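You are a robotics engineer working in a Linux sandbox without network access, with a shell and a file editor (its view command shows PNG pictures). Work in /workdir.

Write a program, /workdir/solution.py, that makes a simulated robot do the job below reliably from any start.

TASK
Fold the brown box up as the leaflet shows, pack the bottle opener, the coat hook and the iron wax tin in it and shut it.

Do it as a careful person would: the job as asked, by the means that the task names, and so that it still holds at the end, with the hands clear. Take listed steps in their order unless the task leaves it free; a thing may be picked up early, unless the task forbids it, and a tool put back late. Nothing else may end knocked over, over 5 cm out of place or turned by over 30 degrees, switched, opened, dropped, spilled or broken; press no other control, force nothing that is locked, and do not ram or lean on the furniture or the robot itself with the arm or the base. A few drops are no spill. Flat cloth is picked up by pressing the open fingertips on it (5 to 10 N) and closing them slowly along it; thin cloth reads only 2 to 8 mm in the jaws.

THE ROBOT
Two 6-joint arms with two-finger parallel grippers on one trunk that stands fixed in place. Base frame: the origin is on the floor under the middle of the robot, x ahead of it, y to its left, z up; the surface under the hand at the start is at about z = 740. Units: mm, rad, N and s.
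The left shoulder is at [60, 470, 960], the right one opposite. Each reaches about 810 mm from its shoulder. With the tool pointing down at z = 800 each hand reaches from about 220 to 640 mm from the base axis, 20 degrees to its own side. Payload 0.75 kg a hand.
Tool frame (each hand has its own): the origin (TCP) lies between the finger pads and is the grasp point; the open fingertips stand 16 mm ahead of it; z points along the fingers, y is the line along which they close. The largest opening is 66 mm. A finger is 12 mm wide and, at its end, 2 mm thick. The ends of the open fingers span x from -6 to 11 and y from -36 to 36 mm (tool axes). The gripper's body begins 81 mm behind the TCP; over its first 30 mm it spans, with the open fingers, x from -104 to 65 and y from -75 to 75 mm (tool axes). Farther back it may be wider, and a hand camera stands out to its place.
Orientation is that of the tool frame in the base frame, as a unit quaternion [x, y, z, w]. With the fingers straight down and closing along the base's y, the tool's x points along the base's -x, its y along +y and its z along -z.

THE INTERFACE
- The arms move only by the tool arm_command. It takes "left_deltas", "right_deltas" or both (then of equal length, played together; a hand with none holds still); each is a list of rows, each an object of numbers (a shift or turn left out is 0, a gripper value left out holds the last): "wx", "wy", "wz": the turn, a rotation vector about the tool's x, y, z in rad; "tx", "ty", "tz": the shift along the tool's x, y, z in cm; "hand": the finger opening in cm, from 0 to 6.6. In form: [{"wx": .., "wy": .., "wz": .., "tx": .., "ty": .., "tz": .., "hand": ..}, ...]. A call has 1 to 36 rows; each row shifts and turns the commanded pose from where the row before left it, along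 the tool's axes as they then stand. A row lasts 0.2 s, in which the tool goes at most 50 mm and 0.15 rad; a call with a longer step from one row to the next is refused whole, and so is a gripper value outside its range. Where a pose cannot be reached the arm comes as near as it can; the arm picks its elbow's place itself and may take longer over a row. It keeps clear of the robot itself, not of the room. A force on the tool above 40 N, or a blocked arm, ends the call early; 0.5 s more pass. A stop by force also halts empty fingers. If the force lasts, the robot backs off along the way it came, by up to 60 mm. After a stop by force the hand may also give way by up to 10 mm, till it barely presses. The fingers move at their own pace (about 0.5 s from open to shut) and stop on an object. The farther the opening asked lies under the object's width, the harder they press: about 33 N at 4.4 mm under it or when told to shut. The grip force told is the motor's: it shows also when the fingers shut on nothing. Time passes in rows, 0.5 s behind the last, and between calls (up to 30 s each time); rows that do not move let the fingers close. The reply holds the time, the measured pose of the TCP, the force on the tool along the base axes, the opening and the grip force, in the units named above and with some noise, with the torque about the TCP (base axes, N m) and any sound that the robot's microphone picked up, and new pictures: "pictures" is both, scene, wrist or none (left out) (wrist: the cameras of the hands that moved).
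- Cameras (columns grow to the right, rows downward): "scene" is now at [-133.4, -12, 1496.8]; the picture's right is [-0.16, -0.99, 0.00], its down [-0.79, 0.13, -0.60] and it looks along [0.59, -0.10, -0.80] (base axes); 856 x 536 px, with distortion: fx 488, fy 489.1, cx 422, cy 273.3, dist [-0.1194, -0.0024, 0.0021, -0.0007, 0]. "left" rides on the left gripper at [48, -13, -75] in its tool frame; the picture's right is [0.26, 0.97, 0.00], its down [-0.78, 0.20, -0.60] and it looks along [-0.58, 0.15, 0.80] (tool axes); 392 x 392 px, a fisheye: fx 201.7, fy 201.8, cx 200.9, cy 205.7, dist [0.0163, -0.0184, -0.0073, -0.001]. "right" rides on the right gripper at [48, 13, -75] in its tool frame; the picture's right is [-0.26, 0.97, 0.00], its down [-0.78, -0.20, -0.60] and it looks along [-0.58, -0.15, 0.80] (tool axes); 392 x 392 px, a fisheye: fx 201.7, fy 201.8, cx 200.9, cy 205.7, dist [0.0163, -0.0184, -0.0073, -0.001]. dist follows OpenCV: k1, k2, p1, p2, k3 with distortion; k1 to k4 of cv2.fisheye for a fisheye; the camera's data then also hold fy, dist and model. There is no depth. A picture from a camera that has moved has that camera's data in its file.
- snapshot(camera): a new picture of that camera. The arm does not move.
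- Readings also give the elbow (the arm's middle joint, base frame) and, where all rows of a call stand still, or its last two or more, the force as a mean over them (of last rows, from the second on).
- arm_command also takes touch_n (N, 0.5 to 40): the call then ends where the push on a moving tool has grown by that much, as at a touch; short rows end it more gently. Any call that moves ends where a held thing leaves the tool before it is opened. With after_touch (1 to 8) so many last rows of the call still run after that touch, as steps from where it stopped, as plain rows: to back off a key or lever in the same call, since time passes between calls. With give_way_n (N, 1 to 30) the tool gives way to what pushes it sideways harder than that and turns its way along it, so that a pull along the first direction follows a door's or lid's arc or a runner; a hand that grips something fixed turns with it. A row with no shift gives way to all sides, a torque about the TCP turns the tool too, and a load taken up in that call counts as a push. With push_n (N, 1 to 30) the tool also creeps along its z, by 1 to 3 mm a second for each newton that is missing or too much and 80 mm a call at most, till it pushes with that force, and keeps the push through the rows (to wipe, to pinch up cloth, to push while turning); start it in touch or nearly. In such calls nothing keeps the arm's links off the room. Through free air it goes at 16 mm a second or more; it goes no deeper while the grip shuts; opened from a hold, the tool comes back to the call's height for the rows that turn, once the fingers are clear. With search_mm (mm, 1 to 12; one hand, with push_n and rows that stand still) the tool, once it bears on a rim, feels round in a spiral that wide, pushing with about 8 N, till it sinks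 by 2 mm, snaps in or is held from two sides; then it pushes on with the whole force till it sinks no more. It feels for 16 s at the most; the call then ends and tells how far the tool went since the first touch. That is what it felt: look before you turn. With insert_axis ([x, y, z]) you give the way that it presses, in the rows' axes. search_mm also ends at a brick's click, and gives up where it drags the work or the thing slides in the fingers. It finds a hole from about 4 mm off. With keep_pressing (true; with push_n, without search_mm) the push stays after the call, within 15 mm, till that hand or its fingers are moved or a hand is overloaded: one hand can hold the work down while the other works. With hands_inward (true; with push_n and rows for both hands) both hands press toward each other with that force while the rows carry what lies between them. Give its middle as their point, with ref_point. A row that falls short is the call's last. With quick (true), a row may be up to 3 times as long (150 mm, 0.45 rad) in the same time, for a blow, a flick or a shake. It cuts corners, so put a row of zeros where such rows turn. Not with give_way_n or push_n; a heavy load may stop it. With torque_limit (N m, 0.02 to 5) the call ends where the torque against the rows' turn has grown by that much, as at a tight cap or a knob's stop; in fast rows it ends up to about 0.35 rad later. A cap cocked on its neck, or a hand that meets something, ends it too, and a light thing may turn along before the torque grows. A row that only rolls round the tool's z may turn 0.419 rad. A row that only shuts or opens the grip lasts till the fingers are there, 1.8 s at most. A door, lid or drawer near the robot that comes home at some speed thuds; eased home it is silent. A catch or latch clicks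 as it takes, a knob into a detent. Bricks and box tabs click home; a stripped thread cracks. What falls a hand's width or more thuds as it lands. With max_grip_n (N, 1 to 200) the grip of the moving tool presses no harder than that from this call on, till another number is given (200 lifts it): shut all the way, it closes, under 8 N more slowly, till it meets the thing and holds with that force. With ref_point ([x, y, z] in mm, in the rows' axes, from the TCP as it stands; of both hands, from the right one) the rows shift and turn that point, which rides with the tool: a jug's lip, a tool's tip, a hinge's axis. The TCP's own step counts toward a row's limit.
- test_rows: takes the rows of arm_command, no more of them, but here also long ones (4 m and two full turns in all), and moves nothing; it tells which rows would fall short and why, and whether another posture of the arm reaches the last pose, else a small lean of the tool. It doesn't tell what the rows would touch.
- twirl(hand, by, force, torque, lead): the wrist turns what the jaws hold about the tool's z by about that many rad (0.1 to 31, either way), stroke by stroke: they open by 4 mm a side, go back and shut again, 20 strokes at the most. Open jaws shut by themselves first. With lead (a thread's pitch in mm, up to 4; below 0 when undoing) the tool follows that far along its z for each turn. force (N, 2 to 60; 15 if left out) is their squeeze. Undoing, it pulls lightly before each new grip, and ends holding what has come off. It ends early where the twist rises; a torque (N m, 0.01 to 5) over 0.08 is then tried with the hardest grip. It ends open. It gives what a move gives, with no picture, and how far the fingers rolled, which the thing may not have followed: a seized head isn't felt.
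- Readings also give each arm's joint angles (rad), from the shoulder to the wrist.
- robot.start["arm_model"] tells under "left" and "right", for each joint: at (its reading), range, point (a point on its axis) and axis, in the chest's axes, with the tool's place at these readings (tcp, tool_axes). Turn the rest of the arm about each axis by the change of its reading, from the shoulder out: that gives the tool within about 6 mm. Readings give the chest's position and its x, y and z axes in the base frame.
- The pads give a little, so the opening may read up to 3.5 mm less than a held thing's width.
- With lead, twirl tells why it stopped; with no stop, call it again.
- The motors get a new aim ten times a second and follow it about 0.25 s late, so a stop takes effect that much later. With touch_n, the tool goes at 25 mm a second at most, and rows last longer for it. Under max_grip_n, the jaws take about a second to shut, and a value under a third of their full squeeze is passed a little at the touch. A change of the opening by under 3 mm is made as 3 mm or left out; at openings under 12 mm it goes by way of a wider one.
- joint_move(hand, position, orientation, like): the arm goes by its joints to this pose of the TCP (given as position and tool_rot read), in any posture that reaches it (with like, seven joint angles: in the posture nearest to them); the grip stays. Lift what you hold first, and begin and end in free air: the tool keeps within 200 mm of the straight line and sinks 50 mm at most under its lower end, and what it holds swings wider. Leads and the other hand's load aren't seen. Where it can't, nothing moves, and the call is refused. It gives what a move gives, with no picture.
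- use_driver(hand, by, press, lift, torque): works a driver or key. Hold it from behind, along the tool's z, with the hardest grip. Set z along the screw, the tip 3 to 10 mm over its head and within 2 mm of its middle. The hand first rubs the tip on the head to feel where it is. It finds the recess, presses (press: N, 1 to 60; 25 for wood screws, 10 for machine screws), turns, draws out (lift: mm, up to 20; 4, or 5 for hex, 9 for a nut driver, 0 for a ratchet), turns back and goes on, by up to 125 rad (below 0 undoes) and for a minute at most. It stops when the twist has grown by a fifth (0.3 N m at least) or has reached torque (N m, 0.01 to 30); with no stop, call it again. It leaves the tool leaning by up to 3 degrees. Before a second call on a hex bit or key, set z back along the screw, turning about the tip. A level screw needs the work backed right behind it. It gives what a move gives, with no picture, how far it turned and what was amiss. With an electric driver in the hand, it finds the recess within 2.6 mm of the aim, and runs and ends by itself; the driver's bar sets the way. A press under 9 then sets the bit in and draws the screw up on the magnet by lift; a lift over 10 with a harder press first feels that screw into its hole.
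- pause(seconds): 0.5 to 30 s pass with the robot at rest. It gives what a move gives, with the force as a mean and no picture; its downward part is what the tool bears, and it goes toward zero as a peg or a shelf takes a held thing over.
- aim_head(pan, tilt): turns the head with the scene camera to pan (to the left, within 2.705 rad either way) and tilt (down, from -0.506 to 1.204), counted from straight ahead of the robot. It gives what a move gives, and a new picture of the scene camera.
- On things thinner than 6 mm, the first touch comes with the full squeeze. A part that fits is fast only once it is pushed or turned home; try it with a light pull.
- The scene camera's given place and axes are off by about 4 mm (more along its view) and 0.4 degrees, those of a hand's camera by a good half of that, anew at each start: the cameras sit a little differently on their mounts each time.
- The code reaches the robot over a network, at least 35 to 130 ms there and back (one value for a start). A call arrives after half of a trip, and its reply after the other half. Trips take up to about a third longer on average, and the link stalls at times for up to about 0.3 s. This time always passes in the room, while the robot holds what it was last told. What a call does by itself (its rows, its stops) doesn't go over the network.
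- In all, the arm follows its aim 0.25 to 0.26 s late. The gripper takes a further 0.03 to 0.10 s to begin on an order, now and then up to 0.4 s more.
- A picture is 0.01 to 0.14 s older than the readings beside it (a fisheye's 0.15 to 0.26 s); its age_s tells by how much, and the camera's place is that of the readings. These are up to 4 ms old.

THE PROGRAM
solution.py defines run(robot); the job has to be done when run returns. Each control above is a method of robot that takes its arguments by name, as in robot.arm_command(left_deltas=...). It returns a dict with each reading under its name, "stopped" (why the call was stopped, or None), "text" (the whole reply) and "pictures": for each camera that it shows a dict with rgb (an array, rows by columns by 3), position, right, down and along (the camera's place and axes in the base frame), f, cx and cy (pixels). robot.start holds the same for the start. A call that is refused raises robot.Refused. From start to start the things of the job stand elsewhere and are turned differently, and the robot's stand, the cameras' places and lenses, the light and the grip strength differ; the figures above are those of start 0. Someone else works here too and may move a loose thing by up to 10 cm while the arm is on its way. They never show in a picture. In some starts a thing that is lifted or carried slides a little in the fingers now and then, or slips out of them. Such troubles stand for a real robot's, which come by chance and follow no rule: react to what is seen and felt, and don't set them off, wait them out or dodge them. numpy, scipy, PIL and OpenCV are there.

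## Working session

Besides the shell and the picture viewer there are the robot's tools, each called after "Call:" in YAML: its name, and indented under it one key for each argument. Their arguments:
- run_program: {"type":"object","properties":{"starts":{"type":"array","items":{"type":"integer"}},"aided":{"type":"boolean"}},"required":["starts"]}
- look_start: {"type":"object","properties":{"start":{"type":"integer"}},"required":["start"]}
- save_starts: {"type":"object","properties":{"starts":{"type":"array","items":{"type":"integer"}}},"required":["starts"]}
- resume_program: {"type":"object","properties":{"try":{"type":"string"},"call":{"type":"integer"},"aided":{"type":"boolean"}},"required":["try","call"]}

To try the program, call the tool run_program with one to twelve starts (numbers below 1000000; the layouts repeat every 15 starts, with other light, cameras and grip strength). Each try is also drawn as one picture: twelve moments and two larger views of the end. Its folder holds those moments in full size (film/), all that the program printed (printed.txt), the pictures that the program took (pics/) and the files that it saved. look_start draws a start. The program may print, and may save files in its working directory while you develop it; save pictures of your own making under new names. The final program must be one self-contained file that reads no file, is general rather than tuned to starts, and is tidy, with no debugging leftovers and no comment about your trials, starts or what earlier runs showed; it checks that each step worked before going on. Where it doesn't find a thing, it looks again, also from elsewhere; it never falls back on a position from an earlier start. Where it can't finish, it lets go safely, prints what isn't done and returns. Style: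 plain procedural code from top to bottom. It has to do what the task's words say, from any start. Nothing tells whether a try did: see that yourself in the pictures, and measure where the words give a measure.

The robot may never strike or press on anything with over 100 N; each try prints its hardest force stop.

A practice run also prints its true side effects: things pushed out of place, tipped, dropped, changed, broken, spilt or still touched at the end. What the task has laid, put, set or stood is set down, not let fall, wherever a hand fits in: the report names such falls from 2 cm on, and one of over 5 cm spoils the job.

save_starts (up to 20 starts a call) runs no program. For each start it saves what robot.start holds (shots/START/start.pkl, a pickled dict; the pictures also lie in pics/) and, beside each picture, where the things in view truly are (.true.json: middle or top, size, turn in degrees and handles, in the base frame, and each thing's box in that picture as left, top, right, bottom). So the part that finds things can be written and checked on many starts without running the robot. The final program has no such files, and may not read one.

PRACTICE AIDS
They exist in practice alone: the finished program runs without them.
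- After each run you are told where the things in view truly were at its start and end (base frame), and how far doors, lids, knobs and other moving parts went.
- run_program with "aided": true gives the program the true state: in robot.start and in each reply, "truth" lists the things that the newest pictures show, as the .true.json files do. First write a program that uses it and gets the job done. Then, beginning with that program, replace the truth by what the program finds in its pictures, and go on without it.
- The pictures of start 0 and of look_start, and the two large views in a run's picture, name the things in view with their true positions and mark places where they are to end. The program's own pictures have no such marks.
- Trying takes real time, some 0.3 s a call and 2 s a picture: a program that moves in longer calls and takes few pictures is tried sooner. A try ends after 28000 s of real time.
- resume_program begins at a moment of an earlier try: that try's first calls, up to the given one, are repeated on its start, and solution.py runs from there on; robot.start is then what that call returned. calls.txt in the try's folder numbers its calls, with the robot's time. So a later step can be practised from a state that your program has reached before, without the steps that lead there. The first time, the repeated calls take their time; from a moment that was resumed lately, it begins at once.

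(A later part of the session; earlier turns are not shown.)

```bash
cd /workdir && cat src/a_head.py src/b_arm.py src/c_box.py
```

```text
"""Fold the brown mailer box as its leaflet shows, pack the three things in it and shut it.

Lengths are in mm and angles in degrees, but joint angles in rad. The box's frame has its origin on the
table under the middle of the floor; u runs along the front wall, away from the robot, and v toward the lid.
"""
from contextlib import suppress
from types import SimpleNamespace

import cv2
import numpy as np
from scipy.ndimage import map_coordinates
from scipy.spatial.transform import Rotation

TABLE = 740.0
CARD = 3.0
DOWN = np.diag([-1.0, 1.0, -1.0])

job = SimpleNamespace()
box = SimpleNamespace()
head = SimpleNamespace(name="scene")
left = SimpleNamespace(name="left", side=1)
right = SimpleNamespace(name="right", side=-1)


class Trouble(Exception):
    """A step did not work."""


class Stopped(Trouble):
    """The robot ended a move early."""


# ---------------------------------------------------------------- geometry

def vec(*numbers):
    return np.array(numbers, float)


def spin(axis, rad):
    c, s = np.cos(rad), np.sin(rad)
    i, j = (axis + 1) % 3, (axis + 2) % 3
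    turn = np.eye(3)
    turn[i, i] = turn[j, j] = c
    turn[j, i], turn[i, j] = s, -s
    return turn


def about_x(degrees):
    return spin(0, np.radians(degrees))


def about_y(degrees):
    return spin(1, np.radians(degrees))


def about_z(degrees):
    return spin(2, np.radians(degrees))


def turned(degrees):
    """The rotation with this rotation vector."""
    return cv2.Rodrigues(np.radians(np.asarray(degrees, float)))[0]


def turn_between(axes, other):
    """The rotation vector (rad) from one orientation to another, in the first one's axes."""
    return Rotation.from_matrix(axes.T @ other).as_rotvec()


def blend(axes, other, part):
    return axes @ cv2.Rodrigues(part * turn_between(axes, other))[0]


def leaning(turn, to_x=0.0, to_y=0.0):
    """Fingers down and turned about the vertical, then the hand's top leant toward y and toward x."""
    return about_y(to_x) @ about_x(-to_y) @ about_z(turn) @ DOWN


# ---------------------------------------------------------------- the arms

ELBOW = vec(59.55, 0, 300)
UPPER_ARM, FOREARM, WRIST = np.linalg.norm(ELBOW), 300.0, 200.0
KINK = np.arctan2(ELBOW[0], ELBOW[2])
TOOL_AXES = np.array([[0.0, 0, 1], [0, 1, 0], [-1, 0, 0]])
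REACH = 597.0
STIFFNESS = vec(60, 265, 227, 15, 40, 10) * 1000     # N mm / rad
OPEN = 66.0
# An arm's errors: six joint zeros, the shoulder's place and lean, its camera's place and turn.
ERROR_SPREAD = vec(1, 0.8, 0.8, 3, 3, 3, 4, 4, 3, 0.3, 0.3, 1.5, 1.5, 1.5, 0.25, 0.25, 0.25)


def press(newtons):
    return vec(0, 0, -newtons)


def shoulder(arm):
    return vec(60, 470 * arm.side, 960)


def chain(q):
    """From the shoulder: the tool's place and axes, and a point and the axis of each joint."""
    waist = spin(2, q[0])
    upper = waist @ spin(1, q[1])
    fore = upper @ spin(1, q[2] - np.pi / 2)
    rolled = fore @ spin(0, q[3])
    hand = rolled @ spin(1, q[4]) @ spin(0, q[5])
    elbow = upper @ ELBOW
    wrist = elbow + FOREARM * fore[:, 0]
    points = np.array([np.zeros(3), np.zeros(3), elbow, wrist, wrist, wrist])
    axes = np.array([waist[:, 2], waist[:, 1], waist[:, 1], fore[:, 0], rolled[:, 1], hand[:, 0]])
    return wrist + WRIST * hand[:, 0], hand @ TOOL_AXES, points, axes


def unchain(place, axes):
    """The joint angles for a tool's pose given from the shoulder."""
    wrist = place - WRIST * axes[:, 2]
    span = min(np.linalg.norm(wrist), UPPER_ARM + FOREARM - 0.01)
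    waist = np.arctan2(wrist[1], wrist[0])
    elbow = KINK + np.arccos((span ** 2 - UPPER_ARM ** 2 - FOREARM ** 2) / (2 * UPPER_ARM * FOREARM))
    lift = (np.arctan2(np.hypot(wrist[0], wrist[1]), wrist[2]) - KINK
            - np.arccos((span ** 2 + UPPER_ARM ** 2 - FOREARM ** 2) / (2 * UPPER_ARM * span)))
    m = (spin(2, waist) @ spin(1, lift + elbow - np.pi / 2)).T @ axes @ TOOL_AXES.T
    return vec(waist, lift, elbow, np.arctan2(m[1, 0], -m[2, 0]), np.arccos(np.clip(m[0, 0], -1, 1)),
               np.arctan2(m[0, 1], m[0, 2]))


def told_pose(arm, q):
    """The tool's pose as the robot reckons it."""
    place, axes = chain(q)[:2]
    return place + shoulder(arm), axes


def true_pose(arm, q):
    place, axes = chain(q + np.radians(arm.error[:6]))[:2]
    lean = turned([*arm.error[9:11], 0])
    return shoulder(arm) + arm.error[6:9] + lean @ place, lean @ axes


def joints_for(arm, place, axes):
    """The joint readings at which the tool truly has this pose, or None if the arm cannot take it."""
    lean = turned([*arm.error[9:11], 0])
    place, axes = lean.T @ (place - shoulder(arm) - arm.error[6:9]), lean.T @ axes
    q = unchain(place, axes) - np.radians(arm.error[:6])
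    if np.linalg.norm(place - WRIST * axes[:, 2]) > REACH or abs(q[3]) > 2.2 or not 0.12 < q[4] < 2.15 or abs(q[5]) > 2.98:
        return None
    return q


def read_joints(arm):
    axes = Rotation.from_quat(job.reply[arm.name + "_tool_rot"]).as_matrix()
    return unchain(job.reply[arm.name + "_position"] - shoulder(arm), axes)


def read_gap(arm):
    return job.reply[arm.name + "_finger_gap"]


def fingertip(finger, gap):
    """In the tool's frame, the inner edge of a finger's end (finger -1 or 1) or the point between them (0)."""
    return vec(2.5, finger * gap / 2, 16)


def read_tip(arm, finger):
    place, axes = true_pose(arm, read_joints(arm))
    return place + axes @ fingertip(finger, read_gap(arm))


def tip_drop(axes):
    """How far the lowest corner of a leaning finger's end lies under its middle."""
    return 5.5 * abs(axes[2, 0]) + 2 * abs(axes[2, 1])


def tip_height(arm, q, finger, gap):
    place, axes = true_pose(arm, q)
    return (place + axes @ fingertip(finger, gap))[2] - tip_drop(axes) - TABLE


def home(arm):
    """Take the arm to its resting pose, from which its commanded pose is known."""
    place = vec(330, 400 * arm.side, 1000)
    job.reply = job.robot.joint_move(hand=arm.name, position=place.tolist(), orientation=[0, 1, 0, 0])
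    arm.command = place, DOWN
    arm.q = arm.aim = unchain(place - shoulder(arm), DOWN)
    arm.way, arm.trim, arm.push = np.zeros(6), np.zeros(3), np.zeros(3)
    arm.gap = read_gap(arm)


def softness(q, way, push, tip):
    """How far beyond q the joints' command has to lie: for the arm's weight, its friction and the push."""
    place, axes, points, joint_axes = chain(q)
    torque = lambda at, force: np.cross(joint_axes, at - points) @ force
    load = (torque(place - 108 * axes[:, 2], press(1)) + torque(points[3], press(0.56))
            + torque(points[2], press(0.94)) * vec(0, 1, 0, 0, 0, 0)) / 1000
    sag = vec(0, -1.7, -1.8, 0, 1.7, 0) - vec(0, 21.4, 19.5, 88, 62, 0) * load
    play = vec(5.7, 2.5, 6.3, 2, 1.3, 5) + vec(0, 11.2, 2.9, 0, 0, 0) * np.abs(load)
    return (sag + play * way) / 1000 + torque(place + axes @ tip, push) / STIFFNESS


def rows_to(arm, q, push, tip):
    """Rows that bring the soft joints to q while the tool's point `tip` presses with the force `push`."""
    place, axes = chain(q)[:2]
    aim = unchain(place + arm.trim, axes)
    arm.way = np.clip(arm.way + (aim - arm.aim) / 0.0007, -1, 1)
    arm.q, arm.aim, arm.push = q, aim, push
    begin, end = arm.command, told_pose(arm, aim + softness(aim, arm.way, push, tip))
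    count = 1 + int(max(np.linalg.norm(end[0] - begin[0]) / 49, np.linalg.norm(turn_between(begin[1], end[1])) / 0.147))
    rows = []
    for part in np.arange(1, count + 1) / count:
        place, axes = begin[0] + part * (end[0] - begin[0]), blend(begin[1], end[1], part)
        step = *turn_between(arm.command[1], axes), *(arm.command[1].T @ (place - arm.command[0]) / 10)
        rows.append(dict(zip(("wx", "wy", "wz", "tx", "ty", "tz"), map(float, step))))
        arm.command = place, axes
    return rows


def note(reply):
    job.reply = reply
    job.clicks += reply["text"].count("click")


def wait(seconds):
    note(job.robot.pause(seconds=seconds))


def send(arm, rows, **options):
    for first in range(0, len(rows), 36):
        note(job.robot.arm_command(**{arm.name + "_deltas": rows[first:first + 36]}, **options))
        for _ in range(4):
            if "left the tool" in (job.reply["stopped"] or "") and len(rows) - first <= 36:
                # Something slid out from between the fingers. That cut the call short and reset both arms' commands.
                for each in (left, right):
                    note(job.robot.joint_move(hand=each.name, position=each.command[0].tolist(),
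                                              orientation=Rotation.from_matrix(each.command[1]).as_quat().tolist()))
                note(job.robot.arm_command(**{arm.name + "_deltas": [dict(hand=float(arm.gap) / 10), {}]}))
        if job.reply["stopped"] or "measured one" in job.reply["text"] or "out of reach" in job.reply["text"]:
            raise Stopped(f"the {arm.name} arm was stopped on its way")


def send_both(left_rows, right_rows):
    count = max(len(left_rows), len(right_rows))
    send(left, (left_rows + [{}] * count)[:count], right_deltas=(right_rows + [{}] * count)[:count])


def learn_trim(arm):
    """After a move through free air: make up for a part of what the hand fell short."""
    short = chain(arm.q)[0] - chain(read_joints(arm))[0]
    arm.trim = arm.trim + 0.4 * np.clip(short, -3, 3)


def plan(arm, stops, finger=0, pace=10.0):
    """Rows that lead a fingertip in straight lines, `pace` mm to the row, through stops that give any of
    its place `at`, the tool's `axes`, the `gap` and the force `push`."""
    place, axes = true_pose(arm, arm.q)
    now = dict(at=place + axes @ fingertip(finger, arm.gap), axes=axes, gap=arm.gap, push=arm.push)
    poses = []
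    for stop in stops:
        goal = {**now, **stop}
        count = 1 + int(max(np.linalg.norm(goal["at"] - now["at"]) / pace, abs(goal["gap"] - now["gap"]) / max(pace, 3.01),
                            np.linalg.norm(turn_between(now["axes"], goal["axes"])) / min(0.125, 0.014 * pace)))
        for part in np.arange(1, count + 1) / count:
            at, gap, push = (now[key] + part * (goal[key] - now[key]) for key in ("at", "gap", "push"))
            axes = blend(now["axes"], goal["axes"], part)
            q = joints_for(arm, at - axes @ fingertip(finger, gap), axes)
            if q is None:
                raise Trouble(f"the {arm.name} hand cannot reach {at.round()}")
            poses.append((q, push, gap))
        now = goal
    rows, sent_gap = [], arm.gap
    for q, push, gap in poses:
        rows += rows_to(arm, q, push, fingertip(finger, gap))
    # The fingers are quicker than the arm, so they get their orders one row later.
    if now["gap"] != arm.gap:
        rows.append({})
    for row, (_, _, gap) in zip(rows[-len(poses):], poses):
        if gap != sent_gap and (min(abs(gap - now["gap"]), abs(gap - sent_gap)) >= 3 or gap == now["gap"]):
            row["hand"], sent_gap = float(gap) / 10, gap
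    arm.gap = now["gap"]
    return rows


def move(arm, *stops, finger=0, pace=10.0, **options):
    send(arm, plan(arm, stops, finger, pace), **options)


def swing(arm, at, axes, gap=None, finger=0):
    """Go through free air by the joints."""
    gap = arm.gap if gap is None else gap
    begin, end = arm.q, joints_for(arm, at - axes @ fingertip(finger, gap), axes)
    if end is None:
        raise Trouble(f"the {arm.name} hand cannot reach {at.round()}")
    poses = [chain(begin + part * (end - begin))[:2] for part in np.linspace(0, 1, 11)]
    count = 1 + int(10 * max(max(np.linalg.norm(b[0] - a[0]) / 42, np.linalg.norm(turn_between(a[1], b[1])) / 0.135)
                             for a, b in zip(poses, poses[1:])))
    rows = []
    for part in [*np.arange(1, count) / count, 1 - 0.3 / count, 1]:
        rows += rows_to(arm, begin + part * (end - begin), np.zeros(3), np.zeros(3))
    if gap != arm.gap:
        rows[0]["hand"], arm.gap = float(gap) / 10, gap
    send(arm, rows)
    learn_trim(arm)


def least_lean(arm, poses, least=0):
    """The least lean toward the arm's own side at which it reaches all of poses(lean), each (fingertips' place, axes)."""
    for lean in range(least, 42, 2):
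        if all(joints_for(arm, at - axes @ fingertip(0, 0) + vec(3, -5 * arm.side, 0), axes) is not None
               for at, axes in poses(lean * arm.side)):
            return lean * arm.side
    raise Trouble(f"the box is out of the {arm.name} hand's reach")


def rise(arm, by, **stop):
    place, axes = true_pose(arm, arm.q)
    move(arm, dict(at=place + axes @ fingertip(0, 0) - by * axes[:, 2], push=np.zeros(3), **stop), pace=30)


def park(arm):
    at = vec(330, 400 * arm.side, 984)
    if np.linalg.norm(read_tip(arm, 0) - at) > 40:
        swing(arm, at, DOWN, OPEN)


def withdraw():
    """Set down what is being carried, let go, draw both hands back and take them to their resting poses."""
    if job.carrying:
        rows = int(np.clip((read_tip(right, 0)[2] - TABLE) / 5, 1, 36))
        note(job.robot.arm_command(right_deltas=[dict(tz=0.5)] * rows, touch_n=15))
        job.carrying = False
    for arm in (right, left):
        height = job.reply[arm.name + "_position"][2] - TABLE
        back = [dict(tz=-2.5)] * int(np.clip((170 - height) / 25, 0, 5))
        note(job.robot.arm_command(**{arm.name + "_deltas": [dict(hand=min(read_gap(arm) + 24, OPEN) / 10), {}, {}] + back}))
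    for arm in (right, left):
        home(arm)

# ---------------------------------------------------------------- the box

HALF_LENGTH, HALF_WIDTH, WALL = 91.5, 76.6, 49.0
EAR_CREASE, WING_CREASE = 73.3, 87.0
LID_CREASE, FLAP_CREASE, TOP_CREASE, INNER_CREASE = 125.5, 268.5, -125.6, -132.4
SIDE_END, INNER_END, WING_END, FLAP_END = 140.0, -177.7, 126.8, 307.7


def make_panels():
    """For each panel: its parent, a point on its crease and the way across it, and its outline on the flat blank."""
    def both_halves(points):
        return points + [(-u, v) for u, v in points[::-1]]

    panels = {
        "floor": (None, None, None, both_halves([(HALF_LENGTH, -HALF_WIDTH), (HALF_LENGTH, HALF_WIDTH)])),
        "front": ("floor", (0, -HALF_WIDTH), (0, -1), both_halves([(HALF_LENGTH, TOP_CREASE), (HALF_LENGTH, -HALF_WIDTH)])),
        "top": ("front", (0, TOP_CREASE), (0, -1), both_halves([(88, INNER_CREASE), (88, TOP_CREASE)])),
        "inner": ("top", (0, INNER_CREASE), (0, -1),
                  both_halves([(31.5, INNER_END), (33, -180.5), (67, -180.5), (68.5, INNER_END), (86, INNER_END), (88, INNER_CREASE)])),
        "back": ("floor", (0, HALF_WIDTH), (0, 1), both_halves([(HALF_LENGTH, HALF_WIDTH), (HALF_LENGTH, LID_CREASE)])),
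        "lid": ("back", (0, LID_CREASE), (0, 1), both_halves([(WING_CREASE, LID_CREASE), (WING_CREASE, FLAP_CREASE)])),
        "flap": ("lid", (0, FLAP_CREASE), (0, 1), both_halves([(81, FLAP_CREASE), (70, FLAP_END)])),
    }
    for name, s in (("near", -1), ("far", 1)):
        side = [(HALF_LENGTH, -EAR_CREASE), (SIDE_END, -EAR_CREASE), (SIDE_END, EAR_CREASE), (HALF_LENGTH, EAR_CREASE)]
        ear = [(94.7, EAR_CREASE), (137.8, EAR_CREASE), (137.8, 110.5), (127.3, 130.3), (94.7, 130.3)]
        wing = [(WING_CREASE, 130), (105, 141.7), (118, 158.5), (WING_END, 177), (WING_END, 246.7), (WING_CREASE, 260)]
        panels[name] = "floor", (s * HALF_LENGTH, 0), (s, 0), [(s * u, v) for u, v in side]
        panels[name + " wing"] = "lid", (s * WING_CREASE, 0), (s, 0), [(s * u, v) for u, v in wing]
        for end, t in (("front", -1), ("back", 1)):
            panels[f"{name} {end} ear"] = name, (0, t * EAR_CREASE), (0, t), [(s * u, t * v) for u, v in ear]
    return panels


def make_rims():
    """Points along the panels' outlines: the panel's number, the point, the way along, and whether it is a corner."""
    rows = []
    for number, (*_, outline) in enumerate(PANELS.values()):
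        corners = np.array(outline, float)
        for a, b in zip(corners, np.roll(corners, -1, 0)):
            length = np.linalg.norm(b - a)
            for s in [0, *np.linspace(3, length - 3, max(0, int(length / 4) - 1))]:
                rows.append((number, *(a + (b - a) * s / length), *((b - a) / length), s == 0))
    rows = np.array(rows)
    return rows[:, 0].astype(int), rows[:, 1:3], rows[:, 3:5], rows[:, 5] > 0


PANELS = make_panels()
NUMBER = {name: number for number, name in enumerate(PANELS)}
RIM_PANEL, RIM_POINT, RIM_WAY, RIM_CORNER = make_rims()


def panel_frames(folds):
    """Axes and origins that take the flat blank's points to where its panels stand."""
    axes, origins = [about_z(box.pose[2])], [vec(box.pose[0], box.pose[1], TABLE)]
    for (parent, crease, across, _), fold in zip(list(PANELS.values())[1:], folds[1:]):
        pivot, turn = vec(*crease, CARD / 2), turned(fold * vec(across[1], -across[0], 0))
        origins.append(origins[NUMBER[parent]] + axes[NUMBER[parent]] @ (pivot - turn @ pivot))
        axes.append(axes[NUMBER[parent]] @ turn)
    return np.array(axes), np.array(origins)


def rim_points():
    """The outlines' points on the card's outer and inner face, and their ways, in the base frame."""
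    axes, origins = panel_frames(box.folds)
    axes = axes[RIM_PANEL]
    outer = origins[RIM_PANEL] + np.einsum("nij,nj->ni", axes[:, :, :2], RIM_POINT)
    return np.stack([outer, outer + CARD * axes[:, :, 2]]), np.einsum("nij,nj->ni", axes[:, :, :2], RIM_WAY)


def on_box(u, v, z):
    return vec(box.pose[0], box.pose[1], TABLE) + about_z(box.pose[2]) @ vec(u, v, z)


def box_axes(turn, to_u=0.0, to_v=0.0):
    return about_z(box.pose[2]) @ leaning(turn, to_u, to_v)


def on_panel(name, u, v, off, folds):
    """Where a point of the flat blank lies, `off` mm off the card's outer face, with these creases folded anew."""
    axes, origins = panel_frames([folds.get(panel, fold) for panel, fold in zip(PANELS, box.folds)])
    return origins[NUMBER[name]] + axes[NUMBER[name]] @ vec(u, v, -off)


def fold_of(name):
    return box.folds[NUMBER[name]]


def set_folds(folds):
    for name, fold in folds.items():
        box.folds[NUMBER[name]] = fold
```

```bash
cd /workdir && cat src/d_see.py src/e_prep.py
```

```text
# ---------------------------------------------------------------- seeing

HEAD_SPREAD = vec(5, 5, 8, 0.5, 0.5, 0.5)
WORK_AREA = 250, 600, -150, 400


def make_view(picture, arm=None):
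    """A picture with its camera, which is the head's or an arm's."""
    view = SimpleNamespace(
        arm=arm, q=read_joints(arm) if arm else None, gap=read_gap(arm) if arm else None,
        rgb=cv2.GaussianBlur(picture["rgb"].astype(np.float32), (0, 0), 0.6),
        place=np.array(picture["position"], float), axes=np.array([picture[k] for k in ("right", "down", "along")], float).T,
        focal=vec(picture["f"], picture["fy"]), middle=vec(picture["cx"], picture["cy"]), lens=picture["dist"])
    classify(view)
    return view


def classify(view):
    """Map how warm and how bright the view is, and where it shows card and where the blue table."""
    owner, red, blue = view.arm or head, view.rgb[..., 0], view.rgb[..., 2]
    view.tone = (red - blue - owner.cast * (red + blue)) / (red + blue + 20)
    view.bright = view.rgb.mean(2) * owner.gain
    view.clear = clear_of_fingers(view)
    washed_out_card = (red > 246) & (blue < red - 5)
    view.card = view.clear & (view.tone > 0.06) & (view.bright > 50)
    view.table = view.clear & ~washed_out_card & (view.tone < -0.06 + 0.085 * np.clip((view.bright - 70) / 70, 0, 1))


def balance(views):
    """Make up for a camera's colour cast and exposure, by its views of the blank and the table around it."""
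    owner, tones, brights = views[0].arm or head, [], []
    for view in views:
        tone, bright = (from_above(view, image, 4, TABLE, WORK_AREA)[0] for image in (view.tone, view.bright * view.clear))
        lit = bright > 0.7 * np.percentile(bright, 95)
        tones, brights = [*tones, *tone[lit]], [*brights, *bright[lit]]
    owner.cast += 1.06 * (np.mean(np.percentile(tones, (12, 88))) - 0.04)
    owner.gain *= 185 / np.median(brights)
    for view in views:
        classify(view)


def snapshot(arm=None):
    name = arm.name if arm else "scene"
    return make_view(job.robot.snapshot(camera=name)["pictures"][name], arm)


def look_from(arm, at, axes):
    swing(arm, at, axes, OPEN)
    wait(0.5)
    return snapshot(arm)


def camera(view):
    """Where the view's camera truly was."""
    place, axes, error = view.place, view.axes, head.error
    if view.arm:
        (told_place, told_axes), (tool_place, tool_axes) = told_pose(view.arm, view.q), true_pose(view.arm, view.q)
        turn = tool_axes @ told_axes.T
        place, axes, error = tool_place + turn @ (place - told_place), turn @ axes, view.arm.error[11:]
    return place + axes @ error[:3], axes @ turned(error[3:])


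def project(view, points):
    place, axes = camera(view)
    local, k = (points - place) @ axes, view.lens
    if view.arm:
        radius = np.linalg.norm(local[..., :2], axis=-1, keepdims=True) + 1e-9
        angle = np.minimum(np.arctan2(radius, local[..., 2:]), 1.3)
        flat = local[..., :2] / radius * angle * np.polyval([k[3], k[2], k[1], k[0], 1], angle ** 2)
    else:
        x, y = local[..., 0] / local[..., 2], local[..., 1] / local[..., 2]
        r2 = np.minimum(x * x + y * y, 2.0)
        gain = np.polyval([k[4], k[1], k[0], 1], r2)
        flat = np.stack([x * gain + 2 * k[2] * x * y + k[3] * (r2 + 2 * x * x),
                         y * gain + 2 * k[3] * x * y + k[2] * (r2 + 2 * y * y)], -1)
    return flat * view.focal + view.middle


def clear_of_fingers(view):
    """The part of a picture that a hand's fingers and its lens's rim leave free."""
    clear = (view.bright > 5).astype(np.uint8)
    if view.arm:
        place, axes = true_pose(view.arm, view.q)
        for finger in (-1, 1):
            corners = [(2 + x * (7 + 0.33 * depth), finger * (view.gap / 2 + y), 18 - depth)
                       for depth in (0, 30, 60, 85) for x in (-1, 1) for y in (0.1 * depth - 2, 5 + 0.45 * depth)]
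            cv2.fillConvexPoly(clear, cv2.convexHull(project(view, place + np.array(corners) @ axes.T).astype(np.int32)), 0)
    return clear > 0


def sample(image, pixels, order=0):
    return map_coordinates(image.astype(np.float32, copy=False), [pixels[..., 1], pixels[..., 0]], order=order)


def silhouette(view):
    """The part of the picture that the box should cover."""
    mask, pixels = np.zeros(view.tone.shape, np.uint8), project(view, rim_points()[0])
    for number in range(len(PANELS)):
        outer, inner = np.round(16 * pixels[:, RIM_PANEL == number]).astype(np.int32)
        for face in (outer, inner, (outer + inner) // 2):
            cv2.fillPoly(mask, [face.copy()], 1, shift=4)
    return mask


def match_rims(view, reach):
    """Where the box's silhouette meets the table, within `reach` pixels of where it should:
    the outline's points (face and number), the pixels found and the ways out of the box."""
    points, ways = rim_points()
    pixels = project(view, points)
    along = project(view, points[0] + ways) - pixels[0]
    out = along[:, ::-1] * vec(1, -1) / (np.linalg.norm(along, axis=1, keepdims=True) + 1e-9)
    mask, middle = silhouette(view), pixels.mean(0)
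    clear = 2.5 + np.abs(((pixels[1] - middle) * out).sum(1, keepdims=True))
    ahead, behind = sample(mask, middle + clear * out), sample(mask, middle - clear * out)
    number = np.nonzero((ahead != behind) & ~RIM_CORNER & (np.linalg.norm(along, axis=1) > 0.15))[0]
    out = (out * (behind - ahead)[:, None])[number]
    face = (((pixels[1] - pixels[0])[number] * out).sum(1) > 0).astype(int)
    steps = np.arange(-reach - 3, reach + 3.1, 0.5)
    line = pixels[face, number][:, None] + steps[:, None] * out[:, None]
    tone = sample(view.tone, line, 1)
    fall, steps = tone[:, 4:-6] - tone[:, 6:-4], steps[5:-5]
    edge = (tone[:, :-10] > 0.05) & (tone[:, :-10] - tone[:, 10:] > 0.09) & (sample(view.table, line[:, 10:]) > 0)
    best = np.argmax(edge * fall * (1 - 0.5 * np.abs(steps) / (reach + 1)), 1)
    rows = np.nonzero((best > 0) & (best < len(steps) - 1))[0]
    before, peak, after = (fall[rows, best[rows] + k] for k in (-1, 0, 1))
    shift = steps[best[rows]] + 0.5 * np.clip(0.5 * (before - after) / np.minimum(before - 2 * peak + after, -1e-6), -1, 1)
    return (face[rows], number[rows]), pixels[face, number][rows] + shift[:, None] * out[rows], out[rows]


def fit(views, unknowns, reaches, touches=()):
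    """Adjust the unknowns, each (array, index, spread), till the box's silhouette fits the views and the
    touches, each (arm, joints, finger, gap), lie on the card. Gives the number of outline points that fit."""
    spread = vec(*(unknown[2] for unknown in unknowns))
    change = np.zeros(len(unknowns))

    def misses():
        points = rim_points()[0]
        return np.concatenate([[tip_height(*touch) - CARD for touch in touches]] +
                              [((project(view, points[which]) - found) * out).sum(1)
                               for view, (which, found, out) in zip(views, matches)])

    for reach in reaches:
        matches = [match_rims(view, reach) for view in views]
        miss, slopes = misses(), []
        for array, index, _ in unknowns:
            array[index] += 0.01
            slopes.append((misses() - miss) / 0.01)
            array[index] -= 0.01
        slopes, step, scale = np.array(slopes), np.zeros(len(unknowns)), 0.2 + 0.15 * reach
        for _ in range(4):
            weight = 1 / (scale ** 2 + (miss + step @ slopes) ** 2) / 6
            weight[:len(touches)] = 8
            weighted = slopes * weight
            step = -np.linalg.solve(weighted @ slopes.T + np.diag(spread ** -2), weighted @ miss + change / spread ** 2)
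        change += step
        for (array, index, _), by in zip(unknowns, step):
            array[index] += by
    return int((np.abs(misses()) < 0.8).sum())


def unknown(array, spreads):
    return [(array, index, spread) for index, spread in enumerate(spreads)]


def from_above(view, image, step, height, area):
    """The picture laid on a level area (least and most x, least and most y), with rows along x, and each cell's place."""
    x, y = np.meshgrid(np.arange(*area[:2], step), np.arange(*area[2:], step), indexing="ij")
    places = np.stack([x, y, np.full(x.shape, height)], -1)
    return sample(image, project(view, places), 1), places


def around(place, by):
    return place[0] - by, place[0] + by, place[1] - by, place[1] + by


def search_box(view):
    """Try the box's silhouette, turned every way, all over the table in the head's picture."""
    step, size, guess = 4.0, 81, box.pose[:2].copy()
    likeness, places = from_above(view, view.card.astype(np.float32) - view.table, step, TABLE, (60, 820, -360, 700))
    likeness = cv2.copyMakeBorder(likeness, size, size - 1, size, size - 1, cv2.BORDER_CONSTANT)
    matches = []
    for turn in range(-75, 76, 3):
        box.pose[:] = *guess, turn
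        shape = from_above(view, silhouette(view), step, TABLE, around(guess - 0.01, step * size - 0.1))[0]
        margin = cv2.dilate(shape, np.ones((9, 9), np.uint8)) - shape
        score = cv2.matchTemplate(likeness, shape - margin, cv2.TM_CCORR) / (shape.sum() + margin.sum())
        matches.append((score.max(), *places[np.unravel_index(score.argmax(), score.shape)][:2], turn))
    box.pose[:] = max(matches)[1:]


def scan_fold(views, name):
    """Take the angle of a crease at which the box's silhouette covers the most card and the least table."""
    scores = []
    for angle in range(0, 121, 4):
        set_folds({name: angle})
        masks = [silhouette(view) > 0 for view in views]
        scores.append(sum(view.card[mask].sum() - view.table[mask].sum() for view, mask in zip(views, masks)))
    set_folds({name: 4 * np.argmax(scores)})


def locate(*arms, folds=()):
    """Measure anew, from the head and these hands, where the box stands and how far the named creases are folded."""
    wait(0.5)
    views, before, fits = [snapshot()] + [snapshot(arm) for arm in arms], box.folds.copy(), []
    for again in (False, True):
        if again:
            box.folds[:] = before
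            search_box(views[0])
        count = fit(views, unknown(box.pose, (10, 10, 5)), (14, 9, 6, 4, 3, 2))
        if folds:
            for name in folds:
                scan_fold(views, name)
            count = fit(views, unknown(box.pose, (5, 5, 3)) + [(box.folds, NUMBER[name], 5) for name in folds], (5, 4, 3, 2))
        mask = silhouette(views[0]) > 0
        table, card = views[0].table[mask].mean(), views[0].card[mask].mean()
        dev("seen", count, f"{table:.3f} {card:.2f}", box.pose, *(f"{name}:{fold_of(name):.1f}" for name in folds))
        keep("seen", (views, box.pose, box.folds))
        if table < 0.1 and card > 0.4 and count > 75:
            fits.append((count, tuple(box.pose), tuple(box.folds)))
            if table < 0.022 and count > 110:
                break
    if not fits:
        box.folds[:] = before
        raise Trouble("the box is not to be seen")
    _, box.pose[:], box.folds[:] = max(fits)
    return views

# ---------------------------------------------------------------- getting ready

HEAD_AIMS = [(0.05, 0.98), (0.3, 0.9), (-0.2, 0.9)]
# Poses over the blank for the left hand (mirrored for the right): x, y, height, turn, lean toward x and y.
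SURVEY = [(340, 160, 120, 80, 0, 8), (400, 110, 100, 20, -18, 20), (330, 40, 80, -40, 15, 10), (400, 200, 90, -90, 12, -10),
          (390, 60, 120, -140, -15, 26), (350, 130, 70, -190, 0, 0), (420, 150, 60, -100, -25, 6)]


def find_blank():
    """Clear the head's view and aim it, here and there if need be, till it sees the blank."""
    for arm in (left, right):
        home(arm)
    for pan, tilt in HEAD_AIMS:
        note(job.robot.aim_head(pan=pan, tilt=tilt))
        view = snapshot()
        balance([view])
        place, axes = camera(view)
        # The blank's shape is drawn as the middle of the picture would show it, and sought all over the table.
        box.pose[:2] = (place + axes[:, 2] * (TABLE - place[2]) / axes[2, 2])[:2]
        search_box(view)
        with suppress(Trouble):
            locate()
            return
    raise Trouble("the blank is not to be seen")


def touch_card(arm, at, axes, finger):
    """Feel for the card with one fingertip."""
    swing(arm, at + vec(0, 0, 40), axes, OPEN, finger)
    move(arm, dict(at=at + vec(0, 0, 12)), finger=finger)
    learn_trim(arm)
    for height in range(8, -14, -2):
        move(arm, dict(at=at + vec(0, 0, height)), finger=finger, pace=1.5)
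        if read_tip(arm, finger)[2] - at[2] - height > 3:
            touch = arm, read_joints(arm), finger, read_gap(arm)
            rise(arm, 50)
            return touch
    raise Trouble(f"the {arm.name} hand does not feel the blank")


def check_unmoved():
    before = box.pose.copy()
    locate()
    if np.abs(box.pose - before).max() > 8:
        raise Trouble("the blank has been moved")


def survey(arm):
    """Learn where the hand truly is, from its camera's views of the flat blank and a touch."""
    arm.error[:] = 0
    views = locate()
    for x, y, height, turn, to_x, to_y in SURVEY:
        at = vec(x, y if arm is left else 90 - 0.7 * y, TABLE + height)
        pose = lambda lean: [(at, leaning(turn * arm.side, to_x, lean))]
        views.append(look_from(arm, *pose(least_lean(arm, pose, to_y))[0]))
    balance(views[1:])
    dev("cast", f"{arm.cast:.3f} {arm.gain:.2f} head {head.cast:.3f} {head.gain:.2f}")
    rise(arm, 40)
    check_unmoved()
    unknowns = unknown(arm.error, ERROR_SPREAD)
    if arm is left:
        unknowns += unknown(box.pose, (10, 10, 3)) + unknown(head.error, HEAD_SPREAD)
    fit(views, unknowns, (30, 30, 22, 15, 10, 6, 4, 3, 2))
    at = on_box(-50, 50 if arm is left else -150, CARD)
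    pose = lambda lean: [(at, box_axes(-90 * arm.side, 8, lean))]
    touch = touch_card(arm, *pose(least_lean(arm, pose))[0], arm.side)
    park(arm)
    dev("touch", f"{tip_height(*touch):.1f}")
    count = fit(views, unknowns, (4, 3, 2, 2), [touch])
    dev("survey", f"{tip_height(*touch):.1f}", arm.error, box.pose, count)
    keep("survey_" + arm.name, (views, touch))
    check_unmoved()
    if count < 400:
        raise Trouble(f"the {arm.name} hand's pictures do not fit the blank")


def hold_down(arm, u, v, turn, least, force=18, height=CARD, poses=()):
    """Press the fingertips on card that lies level. Gives their places for these further poses of the box."""
    way = [vec(x, y, TABLE) + about_z(yaw) @ vec(u, v, height) for x, y, yaw in (box.pose, *poses)]
    axes = leaning(turn, 0, least_lean(arm, lambda lean: [(at, leaning(turn, 0, lean)) for at in way], least))
    way = [at + vec(0, 0, tip_drop(axes)) for at in way]
    swing(arm, way[0] + vec(0, 0, 90), axes, 4.0)
    move(arm, dict(at=way[0] + vec(0, 0, 12)), pace=20)
    learn_trim(arm)
    move(arm, dict(at=way[0]), dict(push=press(force)), pace=4)
    return way


def let_up(arm):
    move(arm, dict(at=read_tip(arm, 0) + vec(0, 0, 4), push=press(0)))
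    rise(arm, 90)


def drag_blank(goal):
    """Press both hands on the flat blank, and slide it."""
    poses = np.linspace(box.pose, goal, 35)[1:]
    park(right)
    ways = hold_down(left, 0, 150, 90, 0, 10, poses=poses), hold_down(right, 0, -150, -90, 10, 10, poses=poses)
    send_both(*(plan(arm, [dict(at=at, push=press(10) + 3 * (at - before) / np.linalg.norm(at - before))
                           for before, at in zip(way, way[1:])], pace=40) for arm, way in zip((left, right), ways)))
    box.pose[:] = goal
    let_up(right)
    park(right)
    let_up(left)


def carry_box(goal):
    """Take the box by its near side, clear of a lid that stands upright, and slide it."""
    def grip(fold):
        along = -40 if fold_of("back") + fold_of("lid") > 70 else 0
        return dict(at=on_panel("near", -HALF_LENGTH - 26, along, -CARD / 2, dict(near=fold)), axes=box_axes(-90))

    begin = grip(fold_of("near"))
    park(right)
    swing(left, begin["at"] + vec(0, 0, 75), begin["axes"], 44.0)
    move(left, begin, pace=20)
    learn_trim(left)
    move(left, dict(gap=0.0), max_grip_n=15)
    box.pose[:] = goal
    move(left, grip(90), pace=12)
    move(left, dict(gap=24.0))
    rise(left, 75)


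def place_box(x, y, turn=0, slack=12):
    """See that the box stands at this place."""
    for attempt in range(5):
        miss = vec(x, y, turn) - box.pose
        if np.linalg.norm(miss[:2]) < slack + 2 * attempt and abs(miss[2]) < (slack + 2 * attempt) / 3.5:
            return
        slide = drag_blank if fold_of("near") < 65 else carry_box
        slide(vec(x, y, turn) + 0.6 * (attempt > 1) * np.clip(miss, (-15, -15, -5), (15, 15, 5)))
        locate(left)
    raise Trouble("the box does not slide to its place")
```

```bash
cd /workdir && cat src/f_fold.py src/g_shut.py src/i_run.py
```

```text
# ---------------------------------------------------------------- folding

def curl(name, along, length, stage):
    """Pin the level card inside a crease with one left finger, take the edge beyond the crease with the other one and
    roll the hand. Stage 0 lifts the panel, 1 squeezes it right over, 2 lays it flat."""
    _, crease, (du, dv), _ = PANELS[name]
    pin, turn, fold = -(du + dv), -90 * abs(du), fold_of(name)
    roll, force = (36 if name == "top" else 47, 43, 34)[stage], 18 if du < 0 else 22
    inset = length + 6 if stage == 2 else min(62 - length * np.cos(np.radians(max(fold - 6, 0))), 28 if fold > 70 else 22)
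    at = on_box(crease[0] - inset * du + along * abs(dv), crease[1] - inset * dv + along * abs(du), CARD)
    inward, axis = about_z(box.pose[2]) @ vec(-du, -dv, 0), about_z(box.pose[2]) @ vec(dv, -du, 0)

    def rolled(angle, lean):
        return turned(axis * angle) @ box_axes(turn, -abs(lean * dv), lean * abs(du))

    def roll_hand(*stops, **options):
        left.gap = read_gap(left)
        move(left, *(dict(at=at, axes=rolled(angle, lean), **stop) for angle, stop in stops), finger=pin, **options)

    lean = least_lean(left, lambda lean: [(at - rolled(angle, lean) @ vec(0, 33 * pin, 0), rolled(angle, lean)) for angle in (-6, roll + 5)])
    at[2] += 5.5 * np.sin(np.radians(abs(lean)))
    print('CURL', name, f'inset {inset:.0f} stage {stage} fold {fold:.0f} lean {lean}')
    swing(left, at + vec(0, 0, 85) - 5 * inward, rolled(5, lean), OPEN, pin)
    move(left, dict(at=at + vec(0, 0, 8) - 5 * inward, axes=rolled(-1, lean)), finger=pin, pace=20)
    learn_trim(left)
    move(left, dict(at=at + vec(0, 0, 4)), finger=pin, pace=4)
    DEV.quiet, DEV.all = False, True
    move(left, dict(at=at), dict(push=press(20) + 2 * inward * (stage > 0)), finger=pin, pace=4)
    if stage == 0:
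        # A flat panel's edge is only as high as the card is thick: the outer finger is lowered till the table bears it.
        torques = []
        for angle in np.arange(-1.6, -5.5, -0.4 if fold < 15 else -4):
            move(left, dict(at=at, axes=rolled(angle, lean)), finger=pin)
            torques.append(axis @ job.reply["left_ft_torque"])
            if torques[-1] - min(torques[-3:]) > 0.22 and read_tip(left, pin)[2] - read_tip(left, -pin)[2] > 2:
                break
        print('   tips', read_tip(left, pin)[2] - TABLE, read_tip(left, -pin)[2] - TABLE, f'{angle:.1f}/{torques[-1] - min(torques[-3:]):.2f}')
        # The fingers close no farther than the roll needs, lest the inner one slide into the crease.
        send(left, [dict(hand=(length + 2 + inset / 4 - max(fold, 0) / 6) / 10)] + [{}] * 4, max_grip_n=11)
        at += inward * min((read_tip(left, pin) - at) @ inward + 4, 0)
        roll_hand((angle + 1.5, dict(push=press(force + 3) + inward)), pace=1)
        roll_hand((14, {}), (roll, dict(push=press(force) + inward)), pace=2 if fold < 15 else 6)
    elif stage == 1:
        send(left, [dict(hand=(inset + 18) / 10)] + [{}] * 5, max_grip_n=6)
        roll_hand((roll / 2, {}), pace=4)
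        roll_hand((roll, dict(push=press(force - 6) + 2 * inward)), pace=4)
        before, least = OPEN + 3, max(inset - 15, 7.5)
        while least + 3 < read_gap(left) < before - 2:
            before = read_gap(left)
            roll_hand((roll, dict(gap=max(before - 9, least))), max_grip_n=10)
        if name in ("near", "far") and inset < 25 and read_gap(left) < 24:
            roll_hand((roll + 5, dict(gap=2.0, push=press(force - 11) + 2 * inward)), max_grip_n=20)
    else:
        roll_hand(*((angle, dict(gap=gap)) for angle, gap in ((14, 60), (29, 52), (34, 41), (31, 29), (17, 21))), pace=4, max_grip_n=15)
    wait((4, 8, 1.5)[stage])
    dev("held")
    DEV.quiet, DEV.all = True, False
    # The crease can clamp a leaning fingertip, so the hand leaves the card upright; it ends aslant, to see the panel.
    left.gap = read_gap(left)
    move(left, dict(at=at, push=press(7)), dict(gap=OPEN), dict(axes=rolled(1, lean), push=press(4)),
         dict(at=at + vec(0, 0, 8), push=press(0)), finger=pin, pace=7, max_grip_n=15)
    move(left, dict(at=at + vec(0, 0, 8) - 90 * rolled(roll / 2, lean)[:, 2], axes=rolled(roll / 2, lean)), finger=pin, pace=30)


def fold_over(name, along, length, goal, place):
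    """With the box at this place, curl a panel in strokes till it stays folded by `goal` degrees."""
    for stroke in range(12):
        if fold_of(name) < goal:
            locate(left, folds=[name])
        fold = fold_of(name)
        if fold >= goal - max(stroke - 5, 0) * (goal > 50):
            return
        place_box(*place, slack=28 if stroke and fold > 15 else 14)
        curl(name, along + 4 * ((stroke + 1) % 3 - 1), length, int(fold > 30 and goal > 50) + int(fold > 62 and "wing" in name))
    raise Trouble(f"the {name} panel does not stay folded")


def check_held(name):
    if read_gap(left) < 1.2:
        raise Trouble(f"the {name} is not between the fingers")


def fold_ear(s, t, furthest):
    """Take an ear between the fingers, turn it in far beyond square and let it set."""
    side = "far" if s > 0 else "near"
    name = f"{side} {'back' if t > 0 else 'front'} ear"
    tilt, rest = 90, 0.63 * (furthest - 10)
    if fold_of(name) >= rest:
        return

    def pose(angle, tilt, lean):
        at = on_panel(name, s * (HALF_LENGTH + 30), t * (EAR_CREASE + 42), -CARD / 2, {name: angle, side: tilt})
        return at, box_axes(s * t * (angle - 90), 0, lean)

    def reached(angle, tilt):
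        return dict(zip(("at", "axes"), pose(angle, tilt, least_lean(left, lambda lean: [pose(angle, tilt, lean)]))))

    # Folding a side may have bent its ears back. An ear that is missed is sought at another angle next time.
    guess = fold_of(name) - 10
    set_folds({name: (guess + 10) % 160 - 40})
    begin = reached(guess, fold_of(side))
    way = [reached(angle, tilt) for angle in np.linspace(guess, furthest, 11)]
    swing(left, begin["at"] - 60 * begin["axes"][:, 2], begin["axes"], 62.0)
    move(left, begin, pace=20)
    learn_trim(left)
    move(left, dict(gap=0.0), max_grip_n=12)
    check_held(name)
    move(left, *way, pace=9)
    wait(7)
    dev("ear", read_gap(left))
    check_held(name)
    move(left, *(reached(angle, 90) for angle in np.linspace(furthest, rest, 6)[1:]), pace=9)
    move(left, dict(gap=20.0))
    rise(left, 60)
    set_folds({name: rest})


def reach_in(arm, at, axes, gap, finger, back):
    """Bring a fingertip down beside its place, `back` mm (box axes) from it, and then to it."""
    before = at + about_z(box.pose[2]) @ vec(*back)
    swing(arm, before + vec(0, 0, 85), axes, gap, finger)
    move(arm, dict(at=before + vec(0, 0, 8)), finger=finger, pace=20)
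    learn_trim(arm)
    move(arm, dict(at=before), dict(at=at), finger=finger, pace=4)


def roll_front():
    """Push the front wall upright, roll the inner wall over the ears with the upper finger and squeeze the two together."""
    def straddle(v, height, inner_v, inner_height, force):
        span = vec(inner_v - v, inner_height - height)
        roll = np.degrees(np.arctan2(span[1], span[0]))
        return dict(at=on_box(0, v, height), axes=box_axes(0, lean * max(1 - roll / 45, 0), -roll), gap=np.linalg.norm(span),
                    push=press(force) + about_z(box.pose[2]) @ vec(0, 1, 0))

    lean = least_lean(right, lambda lean: [(on_box(0, 12 - HALF_WIDTH, 15), box_axes(0, lean, 0))])
    begin = straddle(-165, 27, -140, 76, 0)
    reach_in(right, begin["at"], begin["axes"], begin["gap"], -1, (0, -30, 0))
    move(right, *(straddle(*stop) for stop in ((-150, 27, -125, 79, 0), (-130, 27, -105, 85, 0), (-108, 29, -84, 88, 0),
                                              (-92, 29, -66, 86, 0.3), (-85, 28, -51, 78, 0.6))), finger=-1, pace=4, max_grip_n=20)
    for stop in ((-83, 28, -42, 67, 1), (-81.5, 27, -38, 53, 1.5), (-80.5, 25, -37, 39, 2.5), (-80, 22, -40, 29, 3), (-79.5, 18, -45.5, 21, 3),
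                 (-79, 15, -54, 15, 3)):
        move(right, straddle(*stop), finger=-1, pace=4)
        if read_tip(right, 1)[2] > TABLE + stop[3] + 28:
            raise Trouble("the inner wall is caught on the ears")
    move(right, dict(gap=4), max_grip_n=40)
    # Rocking the hand walks the tabs over the floor to their slots.
    for stroke, roll in enumerate((6, -3) * 5):
        right.gap = read_gap(right)
        if right.gap < 9.5 and stroke > 1:
            break
        move(right, dict(at=on_box(0, -HALF_WIDTH - 2.5, 15), axes=box_axes(0, lean, -roll), push=press(1)), finger=-1, pace=4)
    # The grip is eased, and the inner finger strokes the tabs down into the slots.
    move(right, dict(at=on_box(0, -HALF_WIDTH - 2.5, 15), axes=box_axes(0, lean, 0), push=press(1)), finger=-1, pace=4)
    wait(2)
    send(right, [dict(hand=0)] + [{}] * 6, max_grip_n=8)
    move(right, dict(at=on_box(0, -HALF_WIDTH - 2.5, 10), push=press(8)), finger=-1, pace=2)
    move(right, dict(at=on_box(0, -HALF_WIDTH - 2.5, 6), push=press(12)), finger=-1, pace=2)
    dev("held")
    right.gap = read_gap(right)
    move(right, dict(push=press(0)), dict(gap=min(right.gap + 18, OPEN)), max_grip_n=20)
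    rise(right, 80)


def fold_sides():
    fold_over("near", 10, 48.5, 87, (392, 190))
    fold_over("far", 10, 48.5, 87, (365, 215, 2))


def fold_ears():
    """The front and rear wall can only rise past ears that stay square by themselves."""
    locate(left)
    place_box(372, 115)
    for s in (1, -1):
        hold_down(right, -45 * s, -168, -90, 30)
        fold_ear(s, -1, 148)
        fold_ear(s, 1, 158)
        let_up(right)
    park(right)


def raise_front():
    """Curl the inner wall's edge off the table, slide a finger under it and stand the whole wall up."""
    job.clicks = 0
    fold_over("top", 5, 52, 11, (365, 170))
    place_box(365, 170, slack=28)
    hold_down(left, 0, 30, 90, 30)
    way = [on_box(0, -155, 12), on_box(0, -140, 26)] + [on_panel("front", 0, -HALF_WIDTH - 58, 0, dict(front=angle)) for angle in range(40, 91, 10)]
    DEV.quiet, DEV.all = False, True
    reach_in(right, on_box(0, -166, 3.5), box_axes(0, 0, -45), OPEN, -1, (0, -26, 0))
    for at in way:
        move(right, dict(at=at, push=about_z(box.pose[2]) @ vec(0, 1.2, 0)), finger=-1, pace=5)
    wait(5)
    DEV.quiet, DEV.all = True, False
    move(right, *(dict(at=at, push=press(0)) for at in way[:1:-1]), finger=-1)
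    rise(right, 80)
    park(right)
    let_up(left)
    set_folds(dict(front=50))
    locate(left, folds=["front"])
    if fold_of("front") < 30:
        set_folds(dict(top=0))
        raise Trouble("the front wall does not stay up")


def lock_front():
    """The wall is locked once its tabs have clicked and it stands by itself."""
    locate(left)
    place_box(368, 100)
    hold_down(left, 0, 42, 90, 30)
    DEV.quiet, DEV.all = False, True
    roll_front()
    DEV.quiet, DEV.all = True, False
    park(right)
    let_up(left)
    set_folds({"front": 90, "top": 82, "inner": 97, "near": 89, "far": 89, "near front ear": 90, "far front ear": 90})
    locate(left, folds=["front"])
    if fold_of("front") < 80:
        set_folds(dict(front=52, top=52, inner=60))
        job.clicks = 0
        raise Trouble("the front wall does not stand")
    set_folds(dict(front=90))
    for u in (0, -50, 50):
        if job.clicks < 2:
            DEV.quiet, DEV.all = False, True
            hold_down(left, u, -70.5, 90, 4, 22, WALL + 3.5)
            wait(2)
            let_up(left)
            DEV.quiet, DEV.all = True, False
    if job.clicks < 2:
        raise Trouble("the front wall's tabs are not home")


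def fold_wings():
    fold_over("near wing", 212, 39.8, 89, (385, 70))
    fold_over("far wing", 212, 39.8, 89, (367, 48, 5))


def bend_lid(name, grip, stops):
    """With the floor held down, take a panel of the lid where grip(folds of rear wall, lid and flap) says, and lead it
    through stops, each these folds and the seconds they are held for. The last one is where the lid should stay."""
    locate(left, folds=["back"])
    place_box(365, 90)
    park(left)
    hold_down(right, 0, 18, -90, 36, 15)
    folds = fold_of("back"), fold_of("lid"), max(fold_of("flap"), 40 - fold_of("back"))
    begin = grip(*folds)
    swing(left, begin["at"] - 70 * begin["axes"][:, 2], begin["axes"], 56.0)
    move(left, begin, pace=20)
    learn_trim(left)
    DEV.quiet, DEV.all = False, True
    move(left, dict(gap=0.0), max_grip_n=15)
    check_held(name)
    for *goal, seconds in stops:
        move(left, *(grip(*between) for between in np.linspace(folds, goal, 7)[1:]), pace=12)
        wait(seconds)
        dev("held")
        check_held(name)
        folds = goal
    move(left, dict(gap=30.0, push=press(0)))
    rise(left, 70)
    DEV.quiet, DEV.all = True, False
    park(left)
    let_up(right)
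    park(right)
    set_folds(dict(back=folds[0], lid=0, flap=folds[2]))
    locate(folds=["back"])
    if fold_of("back") < folds[0] - 13:
        raise Trouble("the rear wall does not stay up")


def tilt_lid():
    """Lift the lid by a wing till the flap stays clear of the table."""
    def grip(back, lid, _):
        return dict(at=on_panel("near wing", -WING_CREASE - 22, 212, -CARD / 2, dict(back=back, lid=lid)),
                    axes=box_axes(-90, 0, 35 - back - lid), push=vec(0, 0, back / 40))

    bend_lid("near wing", grip, [(48, 4, 0, 3), (24, 0, 0, 0.5)])


def raise_lid():
    """Fold the flap and lift the lid by it till the rear wall stands. The flap's spring is what will keep the lid shut,
    so it is left half folded."""
    def grip(back, lid, flap):
        return dict(at=on_panel("flap", 0, FLAP_CREASE + 18, -CARD / 2, dict(back=back, lid=lid, flap=flap)),
                    axes=box_axes(0, 0, 90 - back - lid - flap) @ about_y(-12), push=vec(0, 0, back / 36))

    bend_lid("flap", grip, [(18, 8, 102, 5), (72, 28, 38, 6), (38, 12, 57, 0.5)])


def tuck_lid():
    """The left hand backs the rear wall and tips the lid over; the right one steadies the box, then tucks the flap in."""
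    park(left)
    forward = about_z(box.pose[2]) @ vec(0, -1, 0)
    DEV.quiet = False
    reach_in(right, on_box(0, -HALF_WIDTH - 6, 38), box_axes(-90, 0, -40), 50.0, 0, (0, -12, 0))
    swing(left, on_box(0, 280, 170), box_axes(0, 0, 70), OPEN, 1)
    move(left, dict(at=on_box(0, 270, 35)), dict(at=on_box(0, 220, 35)), finger=1, pace=25)
    learn_trim(left)
    heel = on_box(0, HALF_WIDTH + 2, 35)
    for v in (160, 120, 100):
        move(left, dict(at=on_box(0, v, 35)), finger=1, pace=8)
    move(left, dict(at=heel, push=2.5 * forward), finger=1, pace=8)
    for roll in (62, 54, 46, 38):
        move(left, dict(at=heel, axes=box_axes(0, 0, roll), push=1.5 * forward + press(1.5)), finger=1, pace=4)
    move(left, dict(push=press(1.5)), finger=1)
    move(right, dict(at=on_box(0, -118, 41)), dict(at=on_box(0, -118, 125)), dict(at=on_box(0, -85, 128)), pace=15)
    learn_trim(right)
    for lid, flap in ((63, 60), (63, 75), (63, 90), (64, 102), (67, 107), (70, 108), (73, 108), (76, 107), (79, 104), (82, 100)):
        folds = dict(back=90, lid=lid, flap=flap)
        at, force = on_panel("flap", 0, FLAP_CREASE + 22, 4.2, folds), 0.062 * (flap - 50)
        inward = (on_panel("flap", 0, FLAP_CREASE + 22, 3.2, folds) - at) * force
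        send_both(plan(left, [dict(at=heel, axes=box_axes(0, 0, 38 - (lid - 63) / 1.15), push=press(1.5) + (0.5 + force) * forward)], 1, 4),
                  plan(right, [dict(at=vec(*at[:2], max(at[2] - 3.5, TABLE + 58)), push=inward)], 0, 6))
    move(left, dict(push=press(1.5) + forward), finger=1)
    move(right, dict(at=on_box(0, -90, 62), push=press(0)), dict(at=on_box(0, -90, 95)), dict(at=on_box(0, -52, 95)), pace=15)
    move(right, dict(at=on_box(0, -52, 56)), dict(push=press(8)), pace=4)
    move(left, dict(at=heel + vec(0, 0, 8) - 10 * forward, push=press(0)), finger=1)
    rise(left, 90)
    park(left)
    wait(8)
    let_up(right)
    park(right)


def shut_lid():
    """Shut the lid, and see that it stays shut with the hands clear."""
    locate(folds=["back", "lid"])
    place_box(*PACKING_PLACE, slack=24)
    tuck_lid()
    wait(5)
    pose = box.pose.copy()
    set_folds(dict(back=88, lid=93, flap=86))
    with suppress(Trouble):
        locate(folds=["lid"])
        if fold_of("lid") > 85:
            return
    box.pose[:] = pose
    set_folds(dict(back=48, lid=52, flap=60))
    raise Trouble("the lid does not stay shut")



# ---------------------------------------------------------------- the job

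STEPS = [("finding the blank", find_blank),
         ("gauging the left hand", lambda: survey(left)),
         ("gauging the right hand", lambda: survey(right)),
         ("folding the sides", fold_sides),
         ("folding the ears", fold_ears),
         ("raising the front wall", raise_front),
         ("locking the front wall", lock_front),
         ("folding the wings", fold_wings),
         ("tilting the lid", tilt_lid),
         ("raising the rear wall and the flap", raise_lid),
         ("packing the things", pack_things),
         ("shutting the lid", shut_lid)]


def try_step(what, step):
    """Do a step, beginning it anew whenever something goes wrong; gives whether it worked."""
    for attempt in range(6):
        try:
            if attempt:
                withdraw()
            step()
            return True
        except (Trouble, job.robot.Refused) as trouble:
            print(f"Trouble in {what}: {trouble}")
            dev("where", [f'{f.name}:{f.lineno}' for f in traceback.extract_tb(trouble.__traceback__)][1:])
    return False


def run(robot):
    job.robot, job.reply = robot, robot.start
    job.clicks, job.carrying, job.unpacked = 0, False, list(THINGS)
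    for owner, spread in ((head, HEAD_SPREAD), (left, ERROR_SPREAD), (right, ERROR_SPREAD)):
        owner.error, owner.cast, owner.gain = np.zeros(len(spread)), 0.0, 1.0
    box.pose, box.folds = np.zeros(3), np.zeros(len(PANELS))
    for number, (what, step) in enumerate(STEPS):
        if not try_step(what, step):
            with suppress(robot.Refused):
                withdraw()
            print("Not done:", ", ".join(what for what, _ in STEPS[number:]))
            return
    print("The box is folded, packed and shut.")
```

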